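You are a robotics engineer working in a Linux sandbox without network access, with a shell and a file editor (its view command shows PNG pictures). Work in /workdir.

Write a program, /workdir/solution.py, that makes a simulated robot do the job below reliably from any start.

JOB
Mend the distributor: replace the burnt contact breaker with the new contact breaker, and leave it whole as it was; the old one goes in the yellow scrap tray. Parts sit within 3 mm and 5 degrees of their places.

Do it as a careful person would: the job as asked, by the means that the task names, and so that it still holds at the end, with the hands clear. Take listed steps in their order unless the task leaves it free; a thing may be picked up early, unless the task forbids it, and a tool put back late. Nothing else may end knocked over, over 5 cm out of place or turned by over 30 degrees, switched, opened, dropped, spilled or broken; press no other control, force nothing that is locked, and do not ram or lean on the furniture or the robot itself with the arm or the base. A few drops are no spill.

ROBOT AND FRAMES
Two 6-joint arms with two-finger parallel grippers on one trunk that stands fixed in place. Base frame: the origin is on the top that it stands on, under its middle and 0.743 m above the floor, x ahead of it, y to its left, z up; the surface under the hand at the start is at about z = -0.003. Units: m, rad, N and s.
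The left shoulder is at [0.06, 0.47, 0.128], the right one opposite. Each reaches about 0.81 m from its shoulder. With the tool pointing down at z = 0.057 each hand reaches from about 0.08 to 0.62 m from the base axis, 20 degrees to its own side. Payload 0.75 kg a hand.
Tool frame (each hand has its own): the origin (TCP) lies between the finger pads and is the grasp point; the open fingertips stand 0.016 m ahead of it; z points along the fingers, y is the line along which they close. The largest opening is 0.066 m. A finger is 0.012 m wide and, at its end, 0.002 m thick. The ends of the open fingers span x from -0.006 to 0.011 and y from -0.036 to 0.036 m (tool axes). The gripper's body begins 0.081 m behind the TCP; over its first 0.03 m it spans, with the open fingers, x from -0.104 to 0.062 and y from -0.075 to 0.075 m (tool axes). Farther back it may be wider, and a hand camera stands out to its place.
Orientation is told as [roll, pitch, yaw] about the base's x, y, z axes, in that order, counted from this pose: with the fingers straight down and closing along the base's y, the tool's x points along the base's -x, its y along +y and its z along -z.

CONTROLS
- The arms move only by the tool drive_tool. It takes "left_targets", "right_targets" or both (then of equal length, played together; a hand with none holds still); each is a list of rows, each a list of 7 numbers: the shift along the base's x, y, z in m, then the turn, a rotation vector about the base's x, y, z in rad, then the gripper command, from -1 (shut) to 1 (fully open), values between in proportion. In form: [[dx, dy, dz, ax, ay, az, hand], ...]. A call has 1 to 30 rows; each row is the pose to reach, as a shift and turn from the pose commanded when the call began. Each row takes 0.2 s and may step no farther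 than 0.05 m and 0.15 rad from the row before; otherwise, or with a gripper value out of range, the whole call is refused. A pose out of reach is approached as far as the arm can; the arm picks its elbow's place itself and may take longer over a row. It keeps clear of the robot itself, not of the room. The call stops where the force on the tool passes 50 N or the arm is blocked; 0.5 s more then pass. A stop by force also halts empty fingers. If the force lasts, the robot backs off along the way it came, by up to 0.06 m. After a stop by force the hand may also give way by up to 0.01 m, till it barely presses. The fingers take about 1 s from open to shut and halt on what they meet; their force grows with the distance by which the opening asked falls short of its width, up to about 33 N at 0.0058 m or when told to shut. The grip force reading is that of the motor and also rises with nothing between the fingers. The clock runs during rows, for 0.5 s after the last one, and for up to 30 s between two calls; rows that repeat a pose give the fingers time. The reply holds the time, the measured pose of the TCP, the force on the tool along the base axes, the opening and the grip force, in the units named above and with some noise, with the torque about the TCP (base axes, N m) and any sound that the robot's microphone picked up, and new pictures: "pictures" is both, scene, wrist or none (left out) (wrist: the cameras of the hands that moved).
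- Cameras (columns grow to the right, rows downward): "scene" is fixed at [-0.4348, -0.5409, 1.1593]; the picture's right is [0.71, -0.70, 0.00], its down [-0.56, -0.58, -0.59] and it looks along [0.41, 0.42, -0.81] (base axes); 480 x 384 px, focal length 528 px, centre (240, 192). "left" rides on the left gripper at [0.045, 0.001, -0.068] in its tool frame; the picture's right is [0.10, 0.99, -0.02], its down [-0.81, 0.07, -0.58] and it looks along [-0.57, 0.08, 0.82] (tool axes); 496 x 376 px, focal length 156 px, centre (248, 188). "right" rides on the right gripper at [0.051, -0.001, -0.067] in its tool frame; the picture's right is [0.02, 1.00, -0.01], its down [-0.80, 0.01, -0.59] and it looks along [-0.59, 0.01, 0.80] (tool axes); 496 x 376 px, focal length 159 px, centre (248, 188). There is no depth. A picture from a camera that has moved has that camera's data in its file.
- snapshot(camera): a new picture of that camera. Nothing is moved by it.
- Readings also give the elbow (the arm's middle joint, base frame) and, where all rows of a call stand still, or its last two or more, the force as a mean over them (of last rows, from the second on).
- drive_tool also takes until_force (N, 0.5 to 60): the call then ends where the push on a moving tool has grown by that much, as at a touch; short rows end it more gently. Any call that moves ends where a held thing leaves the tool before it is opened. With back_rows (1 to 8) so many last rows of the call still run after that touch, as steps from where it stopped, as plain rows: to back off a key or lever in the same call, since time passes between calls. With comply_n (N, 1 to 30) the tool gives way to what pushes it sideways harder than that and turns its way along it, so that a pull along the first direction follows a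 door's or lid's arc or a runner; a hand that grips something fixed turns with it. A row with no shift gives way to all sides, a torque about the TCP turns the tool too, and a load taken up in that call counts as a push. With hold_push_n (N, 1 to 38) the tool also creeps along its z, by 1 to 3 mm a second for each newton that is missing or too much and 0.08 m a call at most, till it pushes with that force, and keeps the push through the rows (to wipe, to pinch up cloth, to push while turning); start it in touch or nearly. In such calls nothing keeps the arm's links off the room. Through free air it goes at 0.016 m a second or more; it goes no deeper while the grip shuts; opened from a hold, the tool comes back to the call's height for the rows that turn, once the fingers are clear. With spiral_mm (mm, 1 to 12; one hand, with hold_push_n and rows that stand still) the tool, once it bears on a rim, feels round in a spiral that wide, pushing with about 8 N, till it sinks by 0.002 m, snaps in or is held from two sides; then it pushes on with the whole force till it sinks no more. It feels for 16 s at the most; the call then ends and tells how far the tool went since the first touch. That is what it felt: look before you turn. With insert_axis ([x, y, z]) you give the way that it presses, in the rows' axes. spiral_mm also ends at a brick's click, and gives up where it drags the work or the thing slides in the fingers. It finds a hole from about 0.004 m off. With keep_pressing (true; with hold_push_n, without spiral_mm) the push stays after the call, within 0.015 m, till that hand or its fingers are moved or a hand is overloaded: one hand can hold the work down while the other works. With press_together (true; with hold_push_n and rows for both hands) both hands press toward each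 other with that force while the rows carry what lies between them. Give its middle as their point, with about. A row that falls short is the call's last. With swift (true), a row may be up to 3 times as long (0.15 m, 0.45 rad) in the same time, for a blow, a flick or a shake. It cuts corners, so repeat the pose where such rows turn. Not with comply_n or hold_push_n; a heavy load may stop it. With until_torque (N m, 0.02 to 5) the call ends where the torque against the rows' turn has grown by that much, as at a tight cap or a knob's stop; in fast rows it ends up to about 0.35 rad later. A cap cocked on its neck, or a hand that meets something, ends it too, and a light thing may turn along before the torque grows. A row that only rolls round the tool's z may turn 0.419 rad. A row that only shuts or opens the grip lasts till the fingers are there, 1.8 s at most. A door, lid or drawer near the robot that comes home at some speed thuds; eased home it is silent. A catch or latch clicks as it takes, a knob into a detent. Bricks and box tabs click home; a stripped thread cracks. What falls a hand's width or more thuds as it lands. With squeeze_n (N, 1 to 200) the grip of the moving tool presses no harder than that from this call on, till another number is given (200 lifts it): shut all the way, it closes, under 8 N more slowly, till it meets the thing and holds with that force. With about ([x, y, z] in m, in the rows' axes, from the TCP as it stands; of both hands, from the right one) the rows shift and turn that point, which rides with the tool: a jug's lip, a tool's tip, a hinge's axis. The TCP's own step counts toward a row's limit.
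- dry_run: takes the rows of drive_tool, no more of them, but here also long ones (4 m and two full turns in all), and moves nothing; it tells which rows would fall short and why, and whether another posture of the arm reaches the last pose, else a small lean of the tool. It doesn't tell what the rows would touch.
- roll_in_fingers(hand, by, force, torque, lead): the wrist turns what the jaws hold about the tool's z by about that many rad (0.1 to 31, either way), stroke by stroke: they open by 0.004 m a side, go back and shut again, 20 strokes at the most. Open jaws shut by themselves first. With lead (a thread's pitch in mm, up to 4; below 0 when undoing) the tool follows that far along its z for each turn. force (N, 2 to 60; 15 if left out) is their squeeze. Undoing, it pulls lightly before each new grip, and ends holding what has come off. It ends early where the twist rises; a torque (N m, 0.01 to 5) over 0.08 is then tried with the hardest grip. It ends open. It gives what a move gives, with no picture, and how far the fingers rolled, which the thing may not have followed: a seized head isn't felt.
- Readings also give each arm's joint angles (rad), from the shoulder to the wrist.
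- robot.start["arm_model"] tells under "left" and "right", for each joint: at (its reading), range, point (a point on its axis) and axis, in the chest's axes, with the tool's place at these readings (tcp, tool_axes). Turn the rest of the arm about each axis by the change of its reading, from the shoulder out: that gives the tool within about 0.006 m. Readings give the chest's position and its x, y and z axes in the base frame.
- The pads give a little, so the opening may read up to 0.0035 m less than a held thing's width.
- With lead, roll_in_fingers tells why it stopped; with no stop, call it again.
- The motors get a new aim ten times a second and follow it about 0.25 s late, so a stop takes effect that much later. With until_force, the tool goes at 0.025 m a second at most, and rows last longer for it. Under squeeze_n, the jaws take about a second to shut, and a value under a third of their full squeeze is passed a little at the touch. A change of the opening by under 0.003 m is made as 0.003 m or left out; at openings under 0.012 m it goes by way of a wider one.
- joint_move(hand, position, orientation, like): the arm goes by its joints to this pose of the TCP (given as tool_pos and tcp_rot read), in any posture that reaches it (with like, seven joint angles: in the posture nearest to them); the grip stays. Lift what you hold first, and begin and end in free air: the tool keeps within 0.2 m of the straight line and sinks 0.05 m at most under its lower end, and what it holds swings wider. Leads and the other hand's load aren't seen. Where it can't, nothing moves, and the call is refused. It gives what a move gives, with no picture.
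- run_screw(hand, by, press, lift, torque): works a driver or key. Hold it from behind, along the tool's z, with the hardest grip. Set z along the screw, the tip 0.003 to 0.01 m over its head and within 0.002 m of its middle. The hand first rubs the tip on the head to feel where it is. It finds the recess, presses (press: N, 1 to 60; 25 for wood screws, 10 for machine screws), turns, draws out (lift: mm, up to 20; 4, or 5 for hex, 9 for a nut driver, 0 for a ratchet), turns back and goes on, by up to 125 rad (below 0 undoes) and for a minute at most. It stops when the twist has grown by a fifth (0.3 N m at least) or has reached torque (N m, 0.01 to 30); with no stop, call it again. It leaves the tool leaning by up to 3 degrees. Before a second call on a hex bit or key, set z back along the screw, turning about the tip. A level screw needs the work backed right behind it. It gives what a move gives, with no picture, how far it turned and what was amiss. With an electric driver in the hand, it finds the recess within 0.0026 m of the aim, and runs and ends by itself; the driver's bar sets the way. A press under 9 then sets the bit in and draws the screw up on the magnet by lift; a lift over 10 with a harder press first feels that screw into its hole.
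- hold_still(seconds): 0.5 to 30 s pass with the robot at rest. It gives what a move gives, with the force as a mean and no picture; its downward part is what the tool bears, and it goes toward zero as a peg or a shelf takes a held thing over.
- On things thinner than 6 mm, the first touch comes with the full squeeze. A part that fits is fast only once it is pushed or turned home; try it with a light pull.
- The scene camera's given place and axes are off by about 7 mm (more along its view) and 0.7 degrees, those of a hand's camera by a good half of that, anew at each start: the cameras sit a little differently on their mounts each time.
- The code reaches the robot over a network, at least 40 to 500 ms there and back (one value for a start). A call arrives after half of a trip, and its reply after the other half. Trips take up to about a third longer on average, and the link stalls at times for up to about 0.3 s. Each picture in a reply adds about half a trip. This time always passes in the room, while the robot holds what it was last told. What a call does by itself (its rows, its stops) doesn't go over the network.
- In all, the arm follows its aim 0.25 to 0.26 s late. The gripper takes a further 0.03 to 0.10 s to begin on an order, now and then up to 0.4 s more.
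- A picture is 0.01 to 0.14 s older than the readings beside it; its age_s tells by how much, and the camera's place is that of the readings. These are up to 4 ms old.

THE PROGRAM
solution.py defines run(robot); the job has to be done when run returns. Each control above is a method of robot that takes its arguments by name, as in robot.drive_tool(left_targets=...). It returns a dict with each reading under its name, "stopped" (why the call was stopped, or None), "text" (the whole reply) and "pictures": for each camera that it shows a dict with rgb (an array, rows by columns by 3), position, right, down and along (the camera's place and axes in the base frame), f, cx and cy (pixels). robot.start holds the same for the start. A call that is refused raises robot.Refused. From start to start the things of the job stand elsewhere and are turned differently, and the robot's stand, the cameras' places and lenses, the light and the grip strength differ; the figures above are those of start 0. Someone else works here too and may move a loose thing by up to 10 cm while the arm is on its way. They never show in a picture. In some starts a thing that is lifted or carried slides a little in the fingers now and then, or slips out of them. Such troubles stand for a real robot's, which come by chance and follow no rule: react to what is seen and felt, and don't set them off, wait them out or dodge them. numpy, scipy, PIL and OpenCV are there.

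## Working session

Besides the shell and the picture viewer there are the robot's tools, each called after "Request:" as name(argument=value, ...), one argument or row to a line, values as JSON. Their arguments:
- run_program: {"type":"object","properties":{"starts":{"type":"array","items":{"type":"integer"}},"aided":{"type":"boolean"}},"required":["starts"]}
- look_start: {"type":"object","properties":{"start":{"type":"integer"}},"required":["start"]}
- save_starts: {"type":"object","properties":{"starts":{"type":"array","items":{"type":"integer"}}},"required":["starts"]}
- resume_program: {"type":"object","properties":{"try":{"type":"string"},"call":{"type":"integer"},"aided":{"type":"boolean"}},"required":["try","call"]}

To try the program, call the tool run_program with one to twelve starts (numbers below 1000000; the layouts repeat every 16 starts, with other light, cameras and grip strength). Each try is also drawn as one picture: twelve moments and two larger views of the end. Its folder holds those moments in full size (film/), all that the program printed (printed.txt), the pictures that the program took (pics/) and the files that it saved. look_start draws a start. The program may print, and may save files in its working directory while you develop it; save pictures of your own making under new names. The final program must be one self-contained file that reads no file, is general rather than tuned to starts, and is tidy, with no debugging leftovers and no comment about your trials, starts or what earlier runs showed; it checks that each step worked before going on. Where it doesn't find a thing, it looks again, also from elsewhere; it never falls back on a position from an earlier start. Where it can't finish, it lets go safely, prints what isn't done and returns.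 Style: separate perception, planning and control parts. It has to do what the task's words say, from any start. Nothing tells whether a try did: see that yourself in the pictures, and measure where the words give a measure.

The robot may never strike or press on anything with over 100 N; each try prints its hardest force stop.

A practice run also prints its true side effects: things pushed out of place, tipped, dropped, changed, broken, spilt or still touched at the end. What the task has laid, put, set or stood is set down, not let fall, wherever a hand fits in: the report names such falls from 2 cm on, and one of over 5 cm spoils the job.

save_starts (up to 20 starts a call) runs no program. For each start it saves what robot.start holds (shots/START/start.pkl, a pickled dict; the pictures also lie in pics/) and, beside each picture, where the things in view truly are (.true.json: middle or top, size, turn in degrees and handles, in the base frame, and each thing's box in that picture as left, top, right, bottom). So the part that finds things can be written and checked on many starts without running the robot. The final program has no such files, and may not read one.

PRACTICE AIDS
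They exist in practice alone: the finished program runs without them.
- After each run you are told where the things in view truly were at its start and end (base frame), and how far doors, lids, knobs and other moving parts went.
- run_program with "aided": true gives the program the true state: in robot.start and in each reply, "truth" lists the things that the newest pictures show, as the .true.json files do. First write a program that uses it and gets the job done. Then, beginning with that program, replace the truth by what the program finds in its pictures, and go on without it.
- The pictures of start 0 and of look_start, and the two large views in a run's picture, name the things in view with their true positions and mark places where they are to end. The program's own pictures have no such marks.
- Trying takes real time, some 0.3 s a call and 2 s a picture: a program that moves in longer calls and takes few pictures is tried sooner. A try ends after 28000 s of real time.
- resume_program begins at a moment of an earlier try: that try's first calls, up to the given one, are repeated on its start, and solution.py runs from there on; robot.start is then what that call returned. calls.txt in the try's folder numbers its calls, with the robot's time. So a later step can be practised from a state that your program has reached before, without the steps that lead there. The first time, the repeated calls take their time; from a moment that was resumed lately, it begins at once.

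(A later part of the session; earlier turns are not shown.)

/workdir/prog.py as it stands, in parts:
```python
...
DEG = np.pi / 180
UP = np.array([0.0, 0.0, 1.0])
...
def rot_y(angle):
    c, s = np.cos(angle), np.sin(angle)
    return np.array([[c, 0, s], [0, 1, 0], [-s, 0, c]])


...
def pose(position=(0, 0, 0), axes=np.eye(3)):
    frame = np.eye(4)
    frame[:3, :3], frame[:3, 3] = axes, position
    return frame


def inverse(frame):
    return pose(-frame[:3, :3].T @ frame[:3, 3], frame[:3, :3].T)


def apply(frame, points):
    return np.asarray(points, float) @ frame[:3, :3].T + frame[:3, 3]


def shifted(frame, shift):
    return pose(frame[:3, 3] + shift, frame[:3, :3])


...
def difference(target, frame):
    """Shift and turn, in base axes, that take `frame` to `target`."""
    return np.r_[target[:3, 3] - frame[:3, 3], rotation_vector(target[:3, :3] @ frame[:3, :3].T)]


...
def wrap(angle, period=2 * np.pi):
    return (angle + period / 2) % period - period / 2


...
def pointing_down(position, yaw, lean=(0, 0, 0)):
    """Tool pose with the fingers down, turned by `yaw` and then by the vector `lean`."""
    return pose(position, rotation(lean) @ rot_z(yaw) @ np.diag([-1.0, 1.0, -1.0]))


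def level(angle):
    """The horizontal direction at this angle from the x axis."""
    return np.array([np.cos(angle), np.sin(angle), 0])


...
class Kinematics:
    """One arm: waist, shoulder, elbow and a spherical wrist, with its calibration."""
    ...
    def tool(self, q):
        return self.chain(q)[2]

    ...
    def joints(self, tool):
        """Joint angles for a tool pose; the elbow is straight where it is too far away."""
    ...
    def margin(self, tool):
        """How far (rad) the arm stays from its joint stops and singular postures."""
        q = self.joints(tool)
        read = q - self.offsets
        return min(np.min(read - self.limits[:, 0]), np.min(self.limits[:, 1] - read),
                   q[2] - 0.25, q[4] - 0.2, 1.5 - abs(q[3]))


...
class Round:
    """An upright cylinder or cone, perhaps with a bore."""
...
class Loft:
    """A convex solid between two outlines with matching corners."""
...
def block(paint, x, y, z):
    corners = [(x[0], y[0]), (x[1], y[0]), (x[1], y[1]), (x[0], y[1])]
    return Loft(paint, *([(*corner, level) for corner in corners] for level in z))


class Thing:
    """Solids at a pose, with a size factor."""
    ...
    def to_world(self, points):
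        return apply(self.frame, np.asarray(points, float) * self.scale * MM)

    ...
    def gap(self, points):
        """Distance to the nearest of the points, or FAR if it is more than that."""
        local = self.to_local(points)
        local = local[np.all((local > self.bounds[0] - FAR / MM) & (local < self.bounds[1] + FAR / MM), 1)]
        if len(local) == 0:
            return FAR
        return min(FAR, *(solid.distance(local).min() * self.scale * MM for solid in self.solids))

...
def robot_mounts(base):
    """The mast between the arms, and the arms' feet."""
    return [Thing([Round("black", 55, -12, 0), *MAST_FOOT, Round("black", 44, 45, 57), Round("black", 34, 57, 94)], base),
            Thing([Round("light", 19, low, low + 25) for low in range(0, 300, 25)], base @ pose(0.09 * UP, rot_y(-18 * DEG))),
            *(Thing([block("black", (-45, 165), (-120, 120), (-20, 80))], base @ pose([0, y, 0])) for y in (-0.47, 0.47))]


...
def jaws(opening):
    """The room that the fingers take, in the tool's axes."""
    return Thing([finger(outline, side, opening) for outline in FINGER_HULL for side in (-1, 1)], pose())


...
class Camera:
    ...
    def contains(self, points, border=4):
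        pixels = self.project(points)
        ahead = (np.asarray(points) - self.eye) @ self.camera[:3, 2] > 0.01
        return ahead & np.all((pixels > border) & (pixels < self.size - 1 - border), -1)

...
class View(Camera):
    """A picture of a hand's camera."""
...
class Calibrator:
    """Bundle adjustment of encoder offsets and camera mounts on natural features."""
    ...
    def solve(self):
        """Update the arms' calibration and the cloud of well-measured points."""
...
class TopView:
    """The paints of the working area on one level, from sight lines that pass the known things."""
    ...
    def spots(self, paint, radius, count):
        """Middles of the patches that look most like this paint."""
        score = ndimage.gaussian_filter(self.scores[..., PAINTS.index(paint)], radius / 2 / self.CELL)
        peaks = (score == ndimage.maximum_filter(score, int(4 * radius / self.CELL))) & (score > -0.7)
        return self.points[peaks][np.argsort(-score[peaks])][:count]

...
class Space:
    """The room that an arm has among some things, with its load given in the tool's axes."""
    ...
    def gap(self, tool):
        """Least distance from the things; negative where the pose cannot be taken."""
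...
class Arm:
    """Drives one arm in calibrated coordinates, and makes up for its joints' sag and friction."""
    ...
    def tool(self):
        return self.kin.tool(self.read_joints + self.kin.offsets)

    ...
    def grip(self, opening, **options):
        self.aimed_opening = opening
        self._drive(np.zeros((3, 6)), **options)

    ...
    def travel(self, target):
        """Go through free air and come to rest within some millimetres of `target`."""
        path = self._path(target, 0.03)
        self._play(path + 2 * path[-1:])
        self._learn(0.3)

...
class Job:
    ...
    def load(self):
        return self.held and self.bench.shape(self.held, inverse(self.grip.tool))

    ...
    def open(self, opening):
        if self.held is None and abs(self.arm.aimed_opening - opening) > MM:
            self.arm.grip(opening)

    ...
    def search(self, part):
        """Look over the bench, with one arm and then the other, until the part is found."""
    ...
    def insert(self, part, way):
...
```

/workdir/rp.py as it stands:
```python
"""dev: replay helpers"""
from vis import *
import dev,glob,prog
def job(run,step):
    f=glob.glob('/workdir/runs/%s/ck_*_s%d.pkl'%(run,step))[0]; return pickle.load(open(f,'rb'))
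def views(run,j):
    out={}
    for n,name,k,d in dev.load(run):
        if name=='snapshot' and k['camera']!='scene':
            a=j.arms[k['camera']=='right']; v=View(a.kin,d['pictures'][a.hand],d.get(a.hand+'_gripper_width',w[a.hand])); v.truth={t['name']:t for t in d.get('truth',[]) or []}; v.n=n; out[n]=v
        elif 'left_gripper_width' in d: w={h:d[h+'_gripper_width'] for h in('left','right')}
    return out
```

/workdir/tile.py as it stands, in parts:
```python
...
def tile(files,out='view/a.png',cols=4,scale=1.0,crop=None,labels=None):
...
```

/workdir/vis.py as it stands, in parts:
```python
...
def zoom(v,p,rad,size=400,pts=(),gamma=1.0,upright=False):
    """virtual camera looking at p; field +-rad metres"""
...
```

```bash
cd /workdir && grep real runs/020_start6/out.txt | cut -c1-1800; echo;  grep real runs/020_start4/out.txt | cut -c1-900
```

```text
real 0.30649638175964355 {'stopped': None, 'text': "left hand would fall short: row 2, 3, 4, 5 (row 2: the arm would meet the robot's body; short by 0.085 m and 0.0 rad; another posture of the arm reaches the last pose)", 'left hand would fall short': "row 2, 3, 4, 5 (row 2: the arm would meet the robot's body; short by 0.085 m and 0.0 rad; another posture of the arm reaches the last pose)", 'truth': [{'name': 'distributor cap', 'centre': [0.143, 0.056, 0.14], 'size': [0.084, 0.084, 0.088], 'yaw': -90.0, 'tilt': 0, 'foot_top_z': [0.096, 0.183]}, {'name': 'yellow scrap tray', 'top': [0.139, -0.22, 0.002], 'size': [0.11, 0.08], 'yaw': -91.0}, {'name': 'distributor leaflet', 'centre': [0.336, 0.087, 0.122], 'size': [0.395, 0.181, 0.25], 'yaw': -95.0, 'tilt': 0, 'foot_top_z': [-0.002, 0.247]}, {'name': 'scrap tray', 'centre': [0.139, -0.22, 0.01], 'size': [0.12, 0.09, 0.025], 'yaw': -91.0, 'tilt': 0, 'foot_top_z':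 [-0.002, 0.023]}], 'pictures': {}}
real 0.29927730560302734 {'stopped': None, 'text': "left hand would fall short: row 2, 3, 4, 5 (row 2: the arm would meet the robot's body; short by 0.085 m and 0.0 rad; another posture of the arm reaches the last pose)", 'left hand would fall short': "row 2, 3, 4, 5 (row 2: the arm would meet the robot's body; short by 0.085 m and 0.0 rad; another posture of the arm reaches the last pose)", 'truth': [{'name': 'distributor cap', 'centre': [0.143, 0.056, 0.14], 'size': [0.084, 0.084, 0.088], 'yaw': -90.0, 'tilt': 0, 'foot_top_z': [0.096, 0.183]}, {'name': 'yellow scrap tray', 'top': [0.139, -0.22, 0.002], 'size': [0.11, 0.08], 'yaw': -91.0}, {'name': 'distributor leaflet', 'centre': [0.336, 0.087, 0.122], 'size': [0.395, 0.181, 0.25], 'yaw': -95.0, 'tilt': 0, 'foot_top_z': [-0.002, 0.247]}, {'name': 'scrap tray', 'centre': [0.139, -0.22, 0.01], 'size': [0.12, 0.09, 0.025], 'yaw': -91.0, 'tilt': 0, 'foot_top_z': [-0.002, 0.023]}], 'pictures': {}}
real 0.19976329803466797 {'stopped': None, 'text': "left hand would fall short: row 2, 3, 4 (row 2: the arm would meet the robot's body; short by 0.079 m and 0.0 rad; no clear posture reaches the last pose from here)", 'left hand would fall short': "row 2, 3, 4 (row 2: the arm would meet the robot's body; short by 0.079 m and 0.0 rad; no clear posture reaches the last pose from here)", 'truth': [{'name': 'distributor cap', 'centre': [0.143, 0.056, 0.14], 'size': [0.084, 0.084, 0.088], 'yaw': -90.0, 'tilt': 0, 'foot_top_z': [0.096, 0.183]}, {'name': 'yellow scrap tray', 'top': [0.139, -0.22, 0.002], 'size': [0.11, 0.08], 'yaw': -91.0}, {'name': 'distributor leaflet', 'centre': [0.336, 0.087, 0.122], 'size': [0.395, 0.181, 0.25], 'yaw': -95.0, 'tilt': 0, 'foot_top_z': [-0.002, 0.247]}, {'name': 'scrap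 tray', 'centre': [0.139, -0.22, 0.01], 'size': [0.12, 0.09, 0.025], 'yaw': -91.0, 'tilt': 0, 'foot_top_z': [-0.002, 0.023]}], 'pictures': {}}
real 0.19713449478149414 {'stopped': None, 'text': "left hand would fall short: row 2, 3, 4 (row 2: the arm would meet the robot's body; short by 0.079 m and 0.0 rad; no clear posture reaches the last pose from here)", 'left hand would fall short': "row 2, 3, 4 (row 2: the arm would meet the robot's body; short by 0.079 m and 0.0 rad; no clear posture reaches the last pose from here)", 'truth': [{'name': 'distributor cap', 'centre': [0.143, 0.056, 0.14], 'size': [0.084, 0.084, 0.088], 'yaw': -90.0, 'tilt': 0, 'foot_top_z': [0.096, 0.183]}, {'name': 'yellow scrap tray', 'top': [0.139, -0.22, 0.002], 'size': [0.11, 0.08], 'yaw': -91.0}, {'name': 'distributor leaflet', 'centre': [0.336, 0.087, 0.122], 'size': [0.395, 0.181, 0.25], 'yaw': -95.0, 'tilt': 0, 'foot_top_z': [-0.002, 0.247]}, {'name': 'scrap tray', 'centre': [0.139, -0.22, 0.01], 'size': [0.12, 0.09, 0.025], 'yaw': -91.0, 'tilt': 0, 'foot_top_z': [-0.002, 0.023]}], 'pictures': {}}
real 0.12286567687988281 {'stopped': None, 'text': "left hand would fall short: row 23, 24, 25, 26, 27, 28, 29 (row 23: the arm would meet the robot's body; short by 0.007 m and 0.0 rad; no clear posture reaches the last pose from here)", 'left hand would fall short': "row 23, 24, 25, 26, 27, 28, 29 (row 23: the arm would meet the robot's body; short by 0.007 m and 0.0 rad; no clear posture reaches the last pose from here)", 'truth': [{'name': 'distributor cap', 'centre': [0.143, 0.056, 0.14], 'size': [0.084, 0.084, 0.088], 'yaw': -90.0, 'tilt': 0, 'foot_top_z': [0.096, 0.183]}, {'name': 'yellow scrap tray', 'top': [0.139, -0.22, 0.002], 'size': [0.11, 0.08], 'yaw': -91.0}, {'name': 'distributor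 leaflet', 'centre': [0.336, 0.087, 0.122], 'size': [0.395, 0.181, 0.25], 'yaw': -95.0, 'tilt': 0, 'foot_top_z': [-0.002, 0.247]}, {'name': 'scrap tray', 'centre': [0.139, -0.22, 0.01], 'size': [0.12, 0.09, 0.025], 'yaw': -91.0, 'tilt': 0, 'foot_top_z': [-0.002, 0.023]}], 'pictures': {}}

real 0.39958691596984863 {'stopped': None, 'text': "left hand would fall short: row 2, 3, 4, 5 (row 2: the arm would meet the robot's body; short by 0.083 m and 0.0 rad; another posture of the arm reaches the last pose)", 'left hand would fall short': "row 2, 3, 4, 5 (row 2: the arm would meet the robot's body; short by 0.083 m and 0.0 rad; another posture of the arm reaches the last pose)", 'truth': [{'name': 'contact breaker', 'centre': [0.047, 0.082, 0.01], 'size': [0.03, 0.013, 0.019], 'yaw': 55.0, 'tilt': 0, 'foot_top_z': [0.0, 0.019]}, {'name': 'distributor cap', 'centre': [0.114, 0.022, 0.147], 'size': [0.087, 0.087, 0.091], 'yaw': -92.0, 'tilt': 0, 'foot_top_z': [0.101, 0.192]}, {'name': 'yellow scrap tray', 'top': [0.036, -0.207, 0.004], 'size': [0.106, 0.084], 'yaw': -77.0}, {'name': 'distributor leaflet', 'centre': [0.304, 0.024, 0.135], 'size': [0.427, 0.196, 0.27], 'yaw': -9
real 0.41101670265197754 {'stopped': None, 'text': "left hand would fall short: row 2, 3, 4, 5 (row 2: the arm would meet the robot's body; short by 0.083 m and 0.0 rad; another posture of the arm reaches the last pose)", 'left hand would fall short': "row 2, 3, 4, 5 (row 2: the arm would meet the robot's body; short by 0.083 m and 0.0 rad; another posture of the arm reaches the last pose)", 'truth': [{'name': 'contact breaker', 'centre': [0.047, 0.082, 0.01], 'size': [0.03, 0.013, 0.019], 'yaw': 55.0, 'tilt': 0, 'foot_top_z': [0.0, 0.019]}, {'name': 'distributor cap', 'centre': [0.114, 0.022, 0.147], 'size':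 [0.087, 0.087, 0.091], 'yaw': -92.0, 'tilt': 0, 'foot_top_z': [0.101, 0.192]}, {'name': 'yellow scrap tray', 'top': [0.036, -0.207, 0.004], 'size': [0.106, 0.084], 'yaw': -77.0}, {'name': 'distributor leaflet', 'centre': [0.304, 0.024, 0.135], 'size': [0.427, 0.196, 0.27], 'yaw': -9
real 0.4231297969818115 {'stopped': None, 'text': "left hand would fall short: row 2, 3, 4 (row 2: the arm would meet the robot's body; short by 0.078 m and 0.0 rad; no clear posture reaches the last pose from here)", 'left hand would fall short': "row 2, 3, 4 (row 2: the arm would meet the robot's body; short by 0.078 m and 0.0 rad; no clear posture reaches the last pose from here)", 'truth': [{'name': 'contact breaker', 'centre': [0.047, 0.082, 0.01], 'size': [0.03, 0.013, 0.019], 'yaw': 55.0, 'tilt': 0, 'foot_top_z': [0.0, 0.019]}, {'name': 'distributor cap', 'centre': [0.114, 0.022, 0.147], 'size': [0.087, 0.087, 0.091], 'yaw': -92.0, 'tilt': 0, 'foot_top_z': [0.101, 0.192]}, {'name': 'yellow scrap tray', 'top': [0.036, -0.207, 0.004], 'size': [0.106, 0.084], 'yaw': -77.0}, {'name': 'distributor leaflet', 'centre': [0.304, 0.024, 0.135], 'size': [0.427, 0.196, 0.27], 'yaw': -99.0, 't
real 0.3334007263183594 {'stopped': None, 'text': "left hand would fall short: row 2, 3, 4 (row 2: the arm would meet the robot's body; short by 0.078 m and 0.0 rad; no clear posture reaches the last pose from here)", 'left hand would fall short': "row 2, 3, 4 (row 2: the arm would meet the robot's body; short by 0.078 m and 0.0 rad; no clear posture reaches the last pose from here)", 'truth': [{'name': 'contact breaker', 'centre': [0.047, 0.082, 0.01], 'size': [0.03, 0.013, 0.019], 'yaw': 55.0, 'tilt': 0, 'foot_top_z': [0.0, 0.019]}, {'name': 'distributor cap', 'centre': [0.114, 0.022, 0.147], 'size': [0.087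, 0.087, 0.091], 'yaw': -92.0, 'tilt': 0, 'foot_top_z': [0.101, 0.192]}, {'name': 'yellow scrap tray', 'top': [0.036, -0.207, 0.004], 'size': [0.106, 0.084], 'yaw': -77.0}, {'name': 'distributor leaflet', 'centre': [0.304, 0.024, 0.135], 'size': [0.427, 0.196, 0.27], 'yaw': -99.0, 't
real 0.22677230834960938 {'stopped': None, 'text': "left hand would fall short: row 23, 24, 25, 26, 27, 28, 29 (row 23: the arm would meet the robot's body; short by 0.006 m and 0.0 rad; no clear posture reaches the last pose from here)", 'left hand would fall short': "row 23, 24, 25, 26, 27, 28, 29 (row 23: the arm would meet the robot's body; short by 0.006 m and 0.0 rad; no clear posture reaches the last pose from here)", 'truth': [{'name': 'contact breaker', 'centre': [0.047, 0.082, 0.01], 'size': [0.03, 0.013, 0.019], 'yaw': 55.0, 'tilt': 0, 'foot_top_z': [0.0, 0.019]}, {'name': 'distributor cap', 'centre': [0.114, 0.022, 0.147], 'size': [0.087, 0.087, 0.091], 'yaw': -92.0, 'tilt': 0, 'foot_top_z': [0.101, 0.192]}, {'name': 'yellow scrap tray', 'top': [0.036, -0.207, 0.004], 'size': [0.106, 0.084], 'yaw': -77.0}, {'name': 'distributor leaflet', 'centre': [0.304, 0.024, 0.135], 'size
```

```bash
cd /workdir && cat > solution.py <<'E'
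import sys; sys.path.insert(0,'/workdir')
from prog import *
from dev import wrap_run
import pickle,time,re
@wrap_run
def run(robot):
    a=Arm(robot,'left')
    a.travel(pointing_down([.15,.25,.28],-1.0))
    rng=np.random.default_rng(0); out=[]; M=robot_mounts(pose())
    for w in (.066,.036,.02):
        a.grip(w); sp=Space(a.kin,-.05,M,a.opening); n=0
        while n<130:
            az=rng.uniform(-20,100)*DEG; z=rng.uniform(.012,.035); yaw=rng.uniform(-200,60)*DEG; lean=rng.uniform(-50,50)*DEG
            T=lambda r: pointing_down(r*level(az)+z*UP,yaw)@pose(axes=rot_y(lean))
            if a.kin.margin(T(.1))<.1 or a.kin.margin(T(.2))<.1 or sp.gap(T(.15))<0.001: continue
            r0=.15
            while sp.gap(T(r0))>0: r0-=max(.001,sp.gap(T(r0))*.8)
            rs=np.r_[r0+.08,r0+.03-.0015*np.arange(29)]
            r=robot.r.dry_run(left_targets=[[*map(float,difference(T(x),a.command)),2*w/0.066-1] for x in rs]); n+=1
            out.append((a.opening,[T(x) for x in rs],rs,r['text'],az,yaw,lean))
    pickle.dump(out,open('probe.pkl','wb'))
E
```

```text
(no output)
```

Request:
run_program(
  starts=[6,0],
  aided=true,
)

```text
start 6: the program ran to its end; ended at 45 s after 394 calls; force stops 0; side effects: none; picture: runs/021_start6/film.png
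truly, at the start (base frame, m): distributor cap middle [0.143, 0.056, 0.14], turned -90.0 degrees; yellow scrap tray top [0.139, -0.22, 0.002], turned -91.0 degrees; distributor leaflet middle [0.336, 0.087, 0.122], turned -95.0 degrees; scrap tray middle [0.139, -0.22, 0.01], turned -91.0 degrees; mainshaft leaflet middle [0.606, 0.055, 0.122], turned 91.0 degrees
truly, at the end (base frame, m): distributor cap middle [0.143, 0.056, 0.14], turned -90.0 degrees; yellow scrap tray top [0.139, -0.22, 0.002], turned -91.0 degrees; distributor leaflet middle [0.336, 0.087, 0.122], turned -95.0 degrees; scrap tray middle [0.139, -0.22, 0.01], turned -91.0 degrees
None real 70 s

start 0: the program ran to its end; ended at 101 s after 394 calls; force stops 0; side effects: none; picture: runs/021_start0/film.png
truly, at the start (base frame, m): contact breaker middle [0.006, -0.133, 0.005], turned -175.0 degrees; distributor cap middle [0.114, 0.064, 0.123], turned -89.0 degrees; yellow scrap tray top [0.147, -0.219, 0.001], turned -98.0 degrees; distributor leaflet middle [0.314, 0.116, 0.128], turned -85.0 degrees; scrap tray middle [0.147, -0.219, 0.01], turned -98.0 degrees; mainshaft leaflet middle [0.549, 0.095, 0.128], turned 95.0 degrees
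truly, at the end (base frame, m): contact breaker middle [0.006, -0.133, 0.005], turned -175.0 degrees; distributor cap middle [0.114, 0.064, 0.123], turned -89.0 degrees; yellow scrap tray top [0.147, -0.219, 0.001], turned -98.0 degrees; distributor leaflet middle [0.314, 0.116, 0.128], turned -85.0 degrees; scrap tray middle [0.147, -0.219, 0.01], turned -98.0 degrees; mainshaft leaflet middle [0.549, 0.095, 0.128], turned 95.0 degrees
None real 88 s
```

```bash
cd /workdir && cat > t30.py <<'E'
from rp import *
import re
D={}
for s,run in((6,'019_start6'),(0,'018_start0')):
    j=job(run,1); kin=j.arms[0].kin; out=pickle.load(open('runs/021_start%d/probe.pkl'%s,'rb')); D[s]=[]
    print(kin.offsets/DEG,j.bench.mounts[0].position/MM)
    for w,Ts,rs,txt,az,yaw,lean in out:
        m=re.search(r"\(row (\d+): the arm would meet the robot's body",txt)
        if not m or int(m.group(1))<3: D[s].append([np.nan]*8); print(txt[-150:]); continue
        i=int(m.group(1))-1; T=Ts[i]
        g=Space(kin,-.05,robot_mounts(pose())[:1],w).gap(T);g1=Space(kin,-.05,robot_mounts(pose())[1:2],w).gap(T); g2=Space(kin,-.05,j.bench.mounts,w).gap(kin.tool(kin.joints(T)+kin.offsets))
        D[s].append([rs[i]/MM,g/MM,g1/MM,g2/MM,w/MM,wrap(yaw-az)/DEG,lean/DEG,T[2,3]/MM])
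    D[s]=np.array(D[s])
d=D[6][:,0]-D[0][:,0]; print('diff',np.nanpercentile(d,[0,5,25,50,75,95,100]))
for s in D: print(np.nanpercentile(np.minimum(D[s][:,1],D[s][:,2]),[0,5,25,50,75,95,100]),np.nanpercentile(D[s][:,3],[0,5,25,50,75,95,100]))
a=D[6]; print(a[np.argsort(a[:,0])][:60])
E
python t30.py
```

```text
[-0.28 -0.57  0.39  2.60  0.23 -0.56] [ 2.91  1.58 -0.99]
every row is in reach
every row is in reach
every row is in reach
every row is in reach
every row is in reach
every row is in reach
every row is in reach
every row is in reach
every row is in reach
every row is in reach
every row is in reach
every row is in reach
every row is in reach
every row is in reach
every row is in reach
[-1.11  0.34  0.38  2.82  0.84  2.85] [-6.36 -0.86 -0.56]
every row is in reach
every row is in reach
every row is in reach
every row is in reach
every row is in reach
every row is in reach
every row is in reach
every row is in reach
every row is in reach
every row is in reach
every row is in reach
every row is in reach
every row is in reach
every row is in reach
every row is in reach
every row is in reach
diff [0.00 0.00 0.00 1.50 1.50 1.50 3.00]
[-11.59  -7.99  -3.72  -1.77   0.73   3.73  14.92] [-11.67  -8.19  -3.81  -0.85   2.02   5.34  11.61]
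[-11.59  -8.36  -4.57  -2.20   0.58   3.40  13.93] [-12.44  -9.31  -4.36  -1.12   2.38   7.34  13.48]
[[  45.15   -4.75   40.17   -8.88   66.10 -178.33  -48.63   25.21]
 [  50.08   -0.53   44.15   -5.09   66.10 -179.62  -49.51   33.57]
 [  50.49   -1.81   31.25   -6.39   66.10  175.72  -42.49   30.76]
 [  52.00   -1.90   36.63   -0.78   66.10 -174.07  -44.80   30.32]
 [  52.41   -3.97   11.67   -5.60   66.10   -6.20   27.60   23.14]
 [  52.61   -7.22   15.63   -2.92   66.10   10.91   31.23   16.20]
 [  52.90   -2.03   -4.66   -5.21   66.10    4.90   14.60   28.40]
 [  53.14   -1.62   -2.97   -3.65   66.10   -4.82   15.69   28.59]
 [  53.39   -9.45   28.80   -9.32   20.00 -167.52  -45.76   16.52]
 [  54.02   -7.96   23.82   -7.44   20.00 -174.34  -41.19   20.46]
 [  54.65   -9.16   21.19   -9.30   36.00   -6.24   36.04   14.01]
 [  55.84   -3.15   -2.76   -3.70   66.10  -10.81   17.12   16.50]
 [  56.68   -5.03   16.14   -3.13   20.00 -169.09  -32.41   19.56]
 [  56.96   -4.92   21.44   -2.75   36.00 -167.89  -35.84   25.03]
 [  56.97   -6.17   21.21   -4.91   20.00 -164.59  -34.94   17.12]
 [  57.29   -6.18   26.67   -6.68   36.00  165.02  -38.68   21.03]
 [  58.36    7.46   -6.94   -7.51   66.10 -177.06  -26.11   32.73]
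 [  59.60   -7.71   39.02   -7.97   20.00   -6.84   42.65   23.06]
 [  60.02   -1.71   27.15   -1.18   20.00  172.26  -35.83   34.42]
 [  60.14   -4.68    8.81   -2.78   20.00    8.58   22.22   15.63]
 [  60.37   -1.66   20.65    0.15   20.00 -171.11  -35.98   30.38]
 [  60.37  -11.06   35.73  -10.92   36.00  -25.59   46.02   14.24]
 [  60.47   -1.59   14.37   -0.28   20.00  167.46  -31.99   30.90]
 [  61.17    4.24   -5.10   -4.83   36.00 -176.49  -23.25   31.55]
 [  61.27   -7.82   23.68   -6.10   36.00   17.88   34.03   17.57]
 [  62.53   -2.00    3.14   -2.00   66.10 -154.70  -24.38   25.45]
 [  62.72   -8.43   21.51   -8.74   66.10  -25.97   34.41   15.59]
 [  63.23   -2.84    6.44   -2.82   66.10 -155.15  -33.65   26.58]
 [  63.61   -3.17    1.89   -1.35   20.00   14.29   14.72   20.35]
 [  63.86   -3.30    2.24   -1.41   20.00   15.54   14.63   20.72]
 [  64.10   -1.77   24.57   -2.56   20.00 -151.26  -37.94   31.35]
 [  64.97   -3.30   20.22   -8.71   20.00 -131.11  -48.21   12.51]
 [  65.12   -3.53   -3.00   -2.16   20.00  -15.98    9.20   27.91]
 [  65.14   -3.39   14.00   -2.56   20.00   26.19   26.46   17.41]
 [  65.31   -9.94   34.29  -10.84   66.10  -29.11   42.35   17.34]
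 [  65.43   -3.17    9.13   -1.66   36.00  -22.55   20.62   18.76]
 [  65.66    8.15   -5.30   -6.02   20.00  178.87  -20.48   30.41]
 [  65.82   -2.24   36.13   -8.08   20.00 -133.07  -49.56   20.59]
 [  65.91   -4.72   35.23   -2.50   20.00  -31.06   41.34   20.74]
 [  66.08   -0.57   27.91   -0.85   66.10  -16.87   32.38   33.48]
 [  66.11   -1.97   44.37    0.43   66.10   16.82   48.18   28.19]
 [  66.45   -1.53   24.71   -0.03   36.00  -17.36   26.42   30.43]
 [  66.73    0.92   18.57   -0.13   20.00 -140.07  -31.42   22.52]
 [  66.81   -0.45   18.94    0.00   66.10  -19.46   24.82   34.04]
 [  66.94   -1.64   24.85    0.13   36.00  150.29  -37.02   29.66]
 [  67.56    0.58   21.26   -3.68   20.00 -137.38  -38.96   33.06]
 [  67.68   -0.07   40.12    4.42   20.00  133.04  -46.09   32.01]
 [  67.95   -3.12    7.82   -1.87   20.00   28.44   17.58   15.38]
 [  67.97   -1.91   30.62    0.87   20.00  -27.02   36.12   29.80]
 [  68.03   -0.78   20.54   -1.65   20.00 -133.04  -36.38   12.59]
 [  68.15   -2.07   42.26   -3.31   20.00   21.20   46.51   29.09]
 [  68.36    7.84   -6.42   -7.37   20.00  179.28  -19.09   20.02]
 [  68.37   -0.48    5.90   -0.13   66.10 -148.06  -21.82   20.19]
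 [  68.39   -0.68   20.62   -0.17   20.00   31.10   26.86   32.38]
 [  68.46    0.94   29.32   -4.53   20.00 -120.21  -45.92   34.77]
 [  68.51   -2.96    5.68   -0.92   36.00   25.04   14.46   18.69]
 [  68.63   -0.65   23.33   -0.70   20.00   32.11   28.37   24.95]
 [  68.82   -6.69   31.07   -9.46   36.00   39.14   41.92   15.56]
 [  68.98   -8.05   21.03   -7.97   66.10  -35.29   35.19   12.01]
 [  69.15    2.72   12.42    4.05   20.00  135.71  -30.77   21.34]]
```

```bash
cd /workdir && cat > t31.py <<'E'
from rp import *
import re
from scipy.optimize import least_squares
S=[]
for s in (6,0):
    out=pickle.load(open('runs/021_start%d/probe.pkl'%s,'rb'))
    print(s,dev.load('021_start%d'%s)[0][3]['chest position'],dev.load('021_start%d'%s)[0][3]['chest axes'])
    for w,Ts,rs,txt,az,yaw,lean in out:
        m=re.search(r"\(row (\d+): the arm would meet the robot's body; short by ([\d.]+)",txt)
        if m and int(m.group(1))>=3: S.append((s,w,Ts[int(m.group(1))-1],float(m.group(2)),az,rs[int(m.group(1))-1],wrap(yaw-az),lean))
        elif s==6: print('free',rs[-1]/MM,wrap(yaw-az)/DEG,lean/DEG,az/DEG,w,Ts[0][2,3])
print(np.unique([x[3] for x in S],return_counts=True))
pickle.dump(S,open('guard.pkl','wb'))
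M=robot_mounts(pose())
sol=[Thing([s],M[0].frame) for s in M[0].solids]+[M[1]]
from collections import defaultdict
for nm,F in (('hull',jaws),('seen',fingers)):
  R=defaultdict(list)
  for s,w,T,sh,az,r,ry,lean in S:
    if s!=6: continue
    H=[F(round(w,3)).at(T)]+[Thing([p],T) for p in PALM]
    G=np.array([[min(m.gap(h.to_world(np.vstack([q.samples[:,:3] for q in h.solids]))),h.gap(m.to_world(np.vstack([q.samples[:,:3] for q in m.solids])))) for m in sol] for h in H])
    i,j=np.unravel_index(G.argmin(),G.shape); R[i,j,int(abs(ry)>np.pi/2)].append(G.min()/MM)
  for k in sorted(R): print(nm,[int(x) for x in k],len(R[k]),np.percentile(R[k],[0,10,50,90,100]))
E
python t31.py
```

```text
6 [0.0002, -0.0, 0.128] [[1.0, -0.0005, 0.0], [0.0005, 1.0, 0.0], [0.0, 0.0, 1.0]]
free 63.7529727182671 -9.036012717111678 14.71895115742501 -16.601639462544444 0.0661 0.014858515359489972
free 115.68948376311347 19.847012190874885 -27.413057158267563 11.063751180511868 0.0661 0.017558541424169936
free 131.51828099275073 -25.757667111038874 -35.45264618134682 46.31338126255446 0.0661 0.025660256637102873
free 75.75370777773338 12.492932925553221 7.13956004557744 42.81216728739039 0.0661 0.014045519725664257
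free 86.54124877560218 -2.843443909047134 -2.385292803124692 40.44123750406948 0.0661 0.029329270387429822
free 131.96890789888903 152.7659576217348 26.76522699834736 83.65434893165019 0.0661 0.028136077019423077
free 114.95752144800092 21.8175848560365 -30.07016593205139 23.538634103552333 0.0661 0.019587604147360525
free 82.72617239994167 -24.195113391144194 -3.3333460314390138 47.390404489017214 0.036 0.025738949342266473
free 117.8632481759328 19.33463071022672 -26.049104452773864 22.44132544232967 0.036 0.012273923981843411
free 95.12008309776809 22.087766368914696 -13.514277513274962 31.735942744551675 0.036 0.018865667267556313
free 76.65922909965944 26.17467336414102 2.2676899407915982 24.520330083476416 0.036 0.01305886184108386
free 130.70933796271012 146.78909477216774 34.83128149076781 69.23089102146112 0.036 0.01816804847839217
free 116.51669332093414 -153.34384407036572 25.64803291690852 34.51588330477479 0.036 0.03381213056289871
free 107.15542004724398 -23.502557136311395 -23.03914152168144 -9.395873868979209 0.02 0.019017050695555503
free 97.06546935670431 4.327192059497188 -11.191947074444897 19.36490160910926 0.02 0.03347131473740837
0 [0.0, -0.0, 0.1279] [[1.0, -0.0003, 0.0], [0.0003, 1.0, 0.0], [0.0, 0.0, 1.0]]
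(array([0.00, 0.00, 0.01]), array([262, 436,  51]))
hull [0, 0, 1] 4 [-3.30 -2.83 -1.39  0.80  1.59]
hull [0, 1, 0] 74 [-11.46  -7.06  -0.72   3.19   5.23]
hull [0, 1, 1] 57 [-9.92 -5.15  1.74  3.41  5.34]
hull [0, 2, 0] 5 [-2.17 -1.86 -1.34 -0.62 -0.49]
hull [0, 3, 0] 7 [-8.74 -8.15 -6.50 -2.77 -2.18]
hull [0, 3, 1] 10 [-2.67 -2.29  1.77  2.97  3.29]
hull [1, 2, 0] 1 [-0.49 -0.49 -0.49 -0.49 -0.49]
hull [1, 2, 1] 1 [-0.85 -0.85 -0.85 -0.85 -0.85]
hull [1, 3, 0] 54 [-7.61 -6.34 -2.31  3.99  6.65]
hull [1, 3, 1] 76 [-6.51 -4.65 -2.58  1.58  4.48]
hull [1, 4, 0] 8 [-5.35 -2.99 -1.20  1.84  3.68]
hull [1, 4, 1] 13 [-3.58 -3.32 -0.44  3.20  7.72]
hull [3, 2, 1] 2 [0.13 0.29 0.91 1.54 1.70]
hull [3, 3, 1] 4 [-3.27 -3.01 -0.65  1.15  1.17]
hull [3, 4, 1] 35 [-8.00 -7.33 -4.84 -0.47  1.52]
hull [4, 1, 0] 2 [-0.61  0.94  7.14 13.35 14.90]
hull [4, 2, 0] 2 [-10.19  -9.29  -5.66  -2.04  -1.13]
hull [4, 3, 0] 13 [-11.68 -11.37  -8.93  -3.77  -3.17]
hull [4, 4, 0] 5 [-5.45 -5.15 -3.68 -2.43 -2.06]
hull [5, 4, 0] 1 [-6.21 -6.21 -6.21 -6.21 -6.21]
hull [5, 4, 1] 1 [-11.14 -11.14 -11.14 -11.14 -11.14]
seen [0, 0, 0] 3 [3.23 3.24 3.26 3.30 3.31]
seen [0, 0, 1] 9 [-2.46 -1.32  4.17  8.41  9.13]
seen [0, 1, 0] 53 [-10.78  -6.96   0.22   4.43  11.16]
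seen [0, 1, 1] 46 [-8.26 -3.91  1.49  8.74  9.85]
seen [0, 2, 0] 3 [-3.48 -3.03 -1.27  0.35  0.75]
seen [0, 3, 0] 21 [-9.36 -5.14 -1.39  5.61  7.27]
seen [1, 2, 0] 1 [-0.49 -0.49 -0.49 -0.49 -0.49]
seen [1, 2, 1] 1 [-0.85 -0.85 -0.85 -0.85 -0.85]
seen [1, 3, 0] 58 [-7.61 -6.24 -1.60  4.86 11.43]
seen [1, 3, 1] 82 [-6.51 -4.63 -2.33  2.38  7.86]
seen [1, 4, 0] 8 [-5.35 -2.99 -1.20  3.80  4.07]
seen [1, 4, 1] 19 [-3.58 -2.58  1.21  6.63  8.60]
seen [3, 2, 1] 2 [0.13 0.29 0.91 1.54 1.70]
seen [3, 3, 1] 4 [-3.27 -3.01 -0.65  1.15  1.17]
seen [3, 4, 1] 39 [-8.00 -7.16 -4.78  2.02  7.92]
seen [4, 1, 0] 2 [-0.61  0.94  7.14 13.35 14.90]
seen [4, 2, 0] 2 [-10.19  -9.29  -5.66  -2.04  -1.13]
seen [4, 3, 0] 13 [-11.68 -11.37  -8.93  -3.77  -3.17]
seen [4, 4, 0] 7 [-5.45 -4.99 -3.39 -2.48 -2.06]
seen [5, 4, 0] 1 [-6.21 -6.21 -6.21 -6.21 -6.21]
seen [5, 4, 1] 1 [-11.14 -11.14 -11.14 -11.14 -11.14]
```

```bash
cd /workdir && cat > t32.py <<'E'
from rp import *
S=pickle.load(open('guard.pkl','rb'))
M=robot_mounts(pose())
sol=[Thing([s],M[0].frame) for s in M[0].solids]+[M[1]]
rows=[]
for s,w,T,sh,az,r,ry,lean in S:
    if s!=6: continue
    H=[jaws(round(w,3)).at(T)]+[Thing([p],T) for p in PALM]
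    G=np.array([[min(m.gap(h.to_world(np.vstack([q.samples[:,:3] for q in h.solids]))),h.gap(m.to_world(np.vstack([q.samples[:,:3] for q in m.solids])))) for m in sol] for h in H])
    i,j=np.unravel_index(G.argmin(),G.shape)
    if i==0: rows.append([j,az/DEG,G.min()/MM+sh/MM,r/MM,T[2,3]/MM,ry/DEG,lean/DEG,w/MM,sh/MM])
rows=np.array(rows); np.set_printoptions(precision=0,threshold=100000); print(rows[np.argsort(rows[:,2])])
E
python t32.py | awk 'NR%2==1'
```

```text
[[   1.   52.   -7.   60.   14.  -26.   46.   36.    4.]
 [   1.   38.   -6.   65.   17.  -29.   42.   66.    4.]
 [   3.   21.   -6.   85.   33.  -36.  -17.   20.    3.]
 [   1.   11.   -5.   63.   16.  -26.   34.   66.    4.]
 [   1.   36.   -4.   54.   20. -174.  -41.   20.    4.]
 [   3.  -11.   -4.   85.   34.  -40.  -16.   20.    4.]
 [   3.   12.   -3.   89.   21.   32.  -15.   36.    4.]
 [   1.  -14.   -3.   57.   17. -165.  -35.   20.    3.]
 [   3.   -6.   -2.   86.   22.  -32.  -12.   36.    4.]
 [   1.    3.   -2.   66.   21.  -31.   41.   20.    3.]
 [   1.   -7.   -1.   57.   25. -168.  -36.   36.    4.]
 [   3.   44.   -1.   94.   27.  -39.  -21.   20.    3.]
 [   1.   84.   -0.   63.   27. -155.  -34.   66.    3.]
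 [   1.  -17.   -0.   68.   15.   28.   18.   20.    3.]
 [   1.   51.    0.   65.   28.  -16.    9.   20.    4.]
 [   0.   94.    1.   65.   13. -131.  -48.   20.    4.]
 [   1.  -16.    1.   70.   15.   32.   19.   36.    4.]
 [   1.   -5.    1.   89.   19.  -43.    5.   66.    3.]
 [   3.  -18.    1.   88.   31.  -53.   -6.   36.    4.]
 [   1.   41.    1.   50.   31.  176.  -42.   66.    3.]
 [   1.   -3.    1.   66.   28.   17.   48.   66.    3.]
 [   1.   26.    1.   69.   19.   25.   14.   36.    4.]
 [   1.   15.    1.   69.   30. -143.  -43.   36.    3.]
 [   1.   15.    1.   85.   22.   35.   -4.   36.    3.]
 [   1.   75.    1.   79.   26.  135.  -38.   66.    3.]
 [   1.   42.    1.   85.   21.  -37.   -4.   36.    3.]
 [   1.   -5.    2.   66.   21. -133.  -50.   20.    4.]
 [   3.   68.    2.   84.   27.  -47.   -7.   20.    4.]
 [   1.   55.    2.   69.   33.  149.  -35.   66.    4.]
 [   1.   79.    2.   63.   25. -155.  -24.   66.    4.]
 [   1.   -6.    2.   84.   29.   47.   47.   66.    4.]
 [   1.    4.    2.   50.   34. -180.  -50.   66.    3.]
 [   1.   80.    2.   70.   24.  -31.   22.   36.    4.]
 [   1.   13.    2.   64.   31. -151.  -38.   20.    4.]
 [   0.   53.    2.   71.   12.  136.  -34.   36.    4.]
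 [   1.   39.    2.   60.   31.  167.  -32.   20.    4.]
 [   1.   22.    2.   69.   25.   32.   28.   20.    3.]
 [   1.    1.    2.   85.   25.   48.   22.   66.    4.]
 [   1.    6.    3.   68.   20. -148.  -22.   66.    3.]
 [   1.   60.    3.   67.   34.  -19.   25.   66.    3.]
 [   2.    9.    3.   96.   13.  -38.   -9.   36.    4.]
 [   1.   -2.    3.   78.   34.   34.   32.   66.    3.]
 [   1.   24.    3.   89.   14.  -60.   43.   66.    3.]
 [   3.   86.    3.   98.   32. -143.   21.   36.    3.]
 [   1.    2.    3.   68.   32.   31.   27.   20.    4.]
 [   1.   89.    4.   77.   21.  -49.   18.   20.    3.]
 [   1.   85.    4.   84.   23.  -48.   27.   66.    4.]
 [   1.   87.    4.   68.   33. -137.  -39.   20.    3.]
 [   1.   29.    4.   75.   33.  -50.   17.   20.    3.]
 [   1.   84.    4.   73.   29.  128.  -42.   36.    4.]
 [   1.   79.    4.   93.   28.  -61.   26.   66.    4.]
 [   1.   78.    5.   92.   15.  -53.    2.   36.    4.]
 [   0.   56.    5.   90.   18.  114.  -48.   66.    3.]
 [   3.   88.    5.   92.   34. -131.    2.   66.    3.]
 [   3.   41.    5.   86.   30.  143.    8.   66.    3.]
 [   1.   87.    5.   71.   32. -149.  -12.   36.    3.]
 [   1.    1.    6.   70.   21. -137.  -27.   20.    3.]
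 [   1.   68.    6.   90.   30. -115.  -37.   66.    4.]
 [   1.   48.    6.   88.   33. -132.   -9.   66.    3.]
 [   1.   19.    6.   86.   20.  -61.    3.   20.    3.]
 [   1.   92.    6.   75.   19.  -73.   46.   20.    3.]
 [   1.   62.    6.   77.   30.  119.  -39.   36.    4.]
 [   1.   83.    6.   73.   28.  115.  -39.   20.    3.]
 [   1.   72.    6.   75.   30. -128.  -33.   36.    4.]
 [   1.   30.    6.   85.   31.  133.  -13.   66.    4.]
 [   1.   13.    6.   74.   31. -131.  -15.   20.    4.]
 [   1.   66.    7.   84.   28.  -88.   34.   36.    3.]
 [   1.   61.    7.   69.   19.  136.  -31.   20.    4.]
 [   1.   73.    7.   97.   32. -109.  -14.   66.    4.]
 [   3.   44.    7.   98.   31. -117.   -2.   66.    4.]
 [   1.   33.    7.   98.   34. -103.   -7.   66.    4.]
 [   1.   69.    7.   74.   22. -105.  -49.   20.    4.]
 [   1.   13.    7.   78.   23. -107.  -24.   20.    4.]
 [   1.   56.    7.   99.   28. -111.  -11.   66.    4.]
 [   1.  -12.    8.   99.   31.  -89.  -17.   66.    4.]
 [   1.   83.    8.   89.   20. -135.    0.   36.    4.]
 [   1.   88.    8.  101.   25.   83.   21.   66.    3.]
 [   1.   87.    9.  103.   23.  -91.   -1.   66.    4.]
 [   1.   83.    9.  105.   13.  -93.  -32.   66.    4.]]
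```

```bash
cd /workdir && cat > t33.py <<'E'
from rp import *
from scipy.optimize import least_squares
S=[x for x in pickle.load(open('guard.pkl','rb')) if x[0]==6]
P0=dict(m=5,tx0=-3,tx1=9,tt=2,z1=-52,a=-24,b=31,c=-18,d=25,t=25,r1=51,h1=45,r2=44,h2=57,r3=34,h3=94,rp=19,rx0=-21,rx1=21,ry=75,rz=-77,bx=-111,by=24,bz=-97,cx1=62,cy=12,cz=-66,r0=55)
K=list(P0)
def build(m,tx0,tx1,tt,z1,a,b,c,d,t,r1,h1,r2,h2,r3,h3,rp,rx0,rx1,ry,rz,bx,by,bz,cx1,cy,cz,r0):
    mast=[Thing([Round('black',r0,-12,0),Round('black',r1,0,h1),Round('black',r2,h1,h2),Round('black',r3,h2,h3)],pose()),Thing([Round('black',rp,0,300)],pose(.09*UP,rot_y(-18*DEG)))]
    def hand(w):
        i=w/MM/2; F=[]
        for s in(-1,1):
            F.append(Loft('black',[(tx1,s*i,15.5),(tx0,s*i,15.5),(a,s*i,z1),(a,s*i,-77),(b,s*i,-77),(b,s*i,z1)],[(tx1,s*(i+tt),15.5),(tx0,s*(i+tt),15.5),(c,s*(i+t),z1),(c,s*(i+t),-77),(d,s*(i+t),-77),(d,s*(i+t),z1)]))
        return Thing(F+[block('black',(rx0,rx1),(-ry,ry),(-97,rz)),PALM[1],block('black',(bx,-28),(-by,by),(-133,bz)),block('black',(36,cx1),(-cy,cy),(-90,cz)),PALM[4]],pose())
    return mast,{w:hand(w) for w in set(x[1] for x in S)}
pts=lambda h:h.to_world(np.vstack([q.samples[:,:3] for q in h.solids]))
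def res(p):
    d=dict(zip(K,p)); mast,H=build(**d); mp=pts(mast[0]); hp={w:pts(h) for w,h in H.items()}; r=[]
    for s,w,T,sh,az,*_ in S:
        T=shifted(T,sh*level(az))
        r.append(min(H[w].gap(apply(inverse(T),mp)),*(m.gap(apply(T,hp[w])) for m in mast))/MM-d['m'])
    return np.array(r)
p0=np.array(list(P0.values()),float); p=p0.copy()
for it in range(10):
    r=res(p); J=np.array([(res(p+e*.5)-r)/.5 for e in np.eye(len(p))]).T; w=1/(1+(r/2)**2)
    print(it,np.percentile(r,[0,5,25,50,75,95,100]))
    p=p-np.linalg.solve(J.T*w@J+np.eye(len(p))*(.05+.3),J.T*w@r+.05*(p-p0))
print({k:round(float(x),1) for k,x in zip(K,p)})
E
time python t33.py
```

```text
Traceback (most recent call last):
  File "/workdir/t33.py", line 23, in <module>
    r=res(p); J=np.array([(res(p+e*.5)-r)/.5 for e in np.eye(len(p))]).T; w=1/(1+(r/2)**2)
  File "/workdir/t33.py", line 16, in res
    d=dict(zip(K,p)); mast,H=build(**d); mp=pts(mast[0]); hp={w:pts(h) for w,h in H.items()}; r=[]
                             ~~~~~^^^^^
  File "/workdir/t33.py", line 7, in build
    mast=[Thing([Round('black',r0,-12,0),Round('black',r1,0,h1),Round('black',r2,h1,h2),Round('black',r3,h2,h3)],pose()),Thing([Round('black',rp,0,300)],pose(.09*UP,rot_y(-18*DEG)))]
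                                         ~~~~~^^^^^^^^^^^^^^^^^
  File "/workdir/prog.py", line 235, in __init__
    rims = [(self.radii[1], high), (bore, high)] * (not covered) + [(radius, low)] * (high - low > 1)
                                                                   ~~~~~~~~~~~~~~~~^~~~~~~~~~~~~~~~~~
TypeError: can't multiply sequence by non-int of type 'numpy.bool'

real	0m0.444s
user	0m0.565s
sys	0m0.062s
```

```bash
cd /workdir && sed -i 's/d=dict(zip(K,p)); mast/d=dict(zip(K,map(float,p))); mast/' t33.py && time python t33.py
```

```text
0 [-14.51 -10.33  -6.36  -4.23  -1.75   1.67  11.36]
1 [-10.84  -6.37  -3.20  -1.28   0.03   1.33  15.59]
2 [-10.05  -4.89  -1.92  -0.31   0.44   1.53  16.99]
3 [-9.41 -4.11 -1.29 -0.10  0.47  1.98 17.22]
4 [-9.18 -3.50 -0.97 -0.05  0.58  2.23 17.64]
5 [-9.17 -3.00 -0.82 -0.01  0.65  2.53 17.43]
6 [-9.13 -2.90 -0.74 -0.01  0.66  2.48 17.93]
7 [-8.97 -2.83 -0.70  0.03  0.65  2.53 17.85]
8 [-8.76 -2.79 -0.72  0.02  0.69  2.45 17.93]
9 [-8.71 -2.80 -0.70  0.03  0.71  2.37 18.19]
{'m': 0.7, 'tx0': 1.2, 'tx1': 4.9, 'tt': 4.3, 'z1': -42.8, 'a': -24.3, 'b': 24.8, 'c': -25.6, 'd': 23.0, 't': 26.8, 'r1': 52.8, 'h1': 47.4, 'r2': 45.9, 'h2': 57.8, 'r3': 32.1, 'h3': 95.1, 'rp': 18.8, 'rx0': -19.1, 'rx1': 15.9, 'ry': 75.5, 'rz': -74.4, 'bx': -108.0, 'by': 23.6, 'bz': -99.6, 'cx1': 57.8, 'cy': 7.2, 'cz': -67.1, 'r0': 54.5}
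real	1m31.180s
user	1m31.122s
sys	0m0.080s
```

```bash
cd /workdir
cat > t34.py <<'E'
from rp import *
def survey(run):
    L=dev.load(run); kins={h:Kinematics(L[0][3],h) for h in('left','right')}; c=Calibrator(kins.values())
    for n,name,k,d in L[:65]:
        if name=='snapshot': v=View(kins[k['camera']],d['pictures'][k['camera']],.066); v.n=n; c.add(v)
    c.solve(); return c,L
if __name__=='__main__':
    c,L=survey('019_start3'); V=c.views; pickle.dump(V,open('v3.pkl','wb'))
    for k in c.kinematics: print(k.errors[:6]/DEG)
    print(TopView(V,1.5*BODY_HEIGHT*MM).spots('red',.03,3))
    p=np.array([.12,-.028,.134])
    tile([zoom(v,p,.08,240) for v in V if v.contains(p)][:20],5,'o.png')
E
cat tile.py; python t34.py
```

```text
import sys
from PIL import Image, ImageDraw
def tile(files,out='view/a.png',cols=4,scale=1.0,crop=None,labels=None):
    ims=[Image.open(f).convert('RGB') if isinstance(f,str) else Image.fromarray(f) for f in files]
    if crop: ims=[i.crop(crop) for i in ims]
    w=int(max(i.width for i in ims)*scale); h=int(max(i.height for i in ims)*scale)
    cols=min(cols,len(ims))
    W=Image.new('RGB',(w*cols,h*((len(ims)+cols-1)//cols)))
    for k,i in enumerate(ims):
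        i=i.resize((int(i.width*scale),int(i.height*scale)),Image.BICUBIC)
        t=labels[k] if labels else (files[k].split('/')[-1] if isinstance(files[k],str) else str(k))
        ImageDraw.Draw(i).text((2,2),t,fill=(0,255,0))
        W.paste(i,((k%cols)*w,(k//cols)*h))
    W.save(out)
if __name__=='__main__':
    import argparse
    a=argparse.ArgumentParser(); a.add_argument('files',nargs='+'); a.add_argument('-o',default='view/a.png'); a.add_argument('-c',type=int,default=4); a.add_argument('-s',type=float,default=1); a.add_argument('--crop')
    a=a.parse_args(); tile(a.files,a.o,a.c,a.s,tuple(map(int,a.crop.split(','))) if a.crop else None)
[-1.90  0.82 -0.27  4.63 -2.05  2.02]
[-0.84  0.37 -0.15  1.21  0.60 -7.26]
[[ 0.12 -0.04  0.13]
 [ 0.33  0.24  0.13]
 [ 0.23 -0.07  0.13]]Traceback (most recent call last):
  File "/workdir/t34.py", line 12, in <module>
    tile([zoom(v,p,.08,240) for v in V if v.contains(p)][:20],5,'o.png')
    ~~~~^^^^^^^^^^^^^^^^^^^^^^^^^^^^^^^^^^^^^^^^^^^^^^^^^^^^^^^^^^^^^^^^
  File "/workdir/tile.py", line 7, in tile
    cols=min(cols,len(ims))
TypeError: '<' not supported between instances of 'int' and 'str'
```

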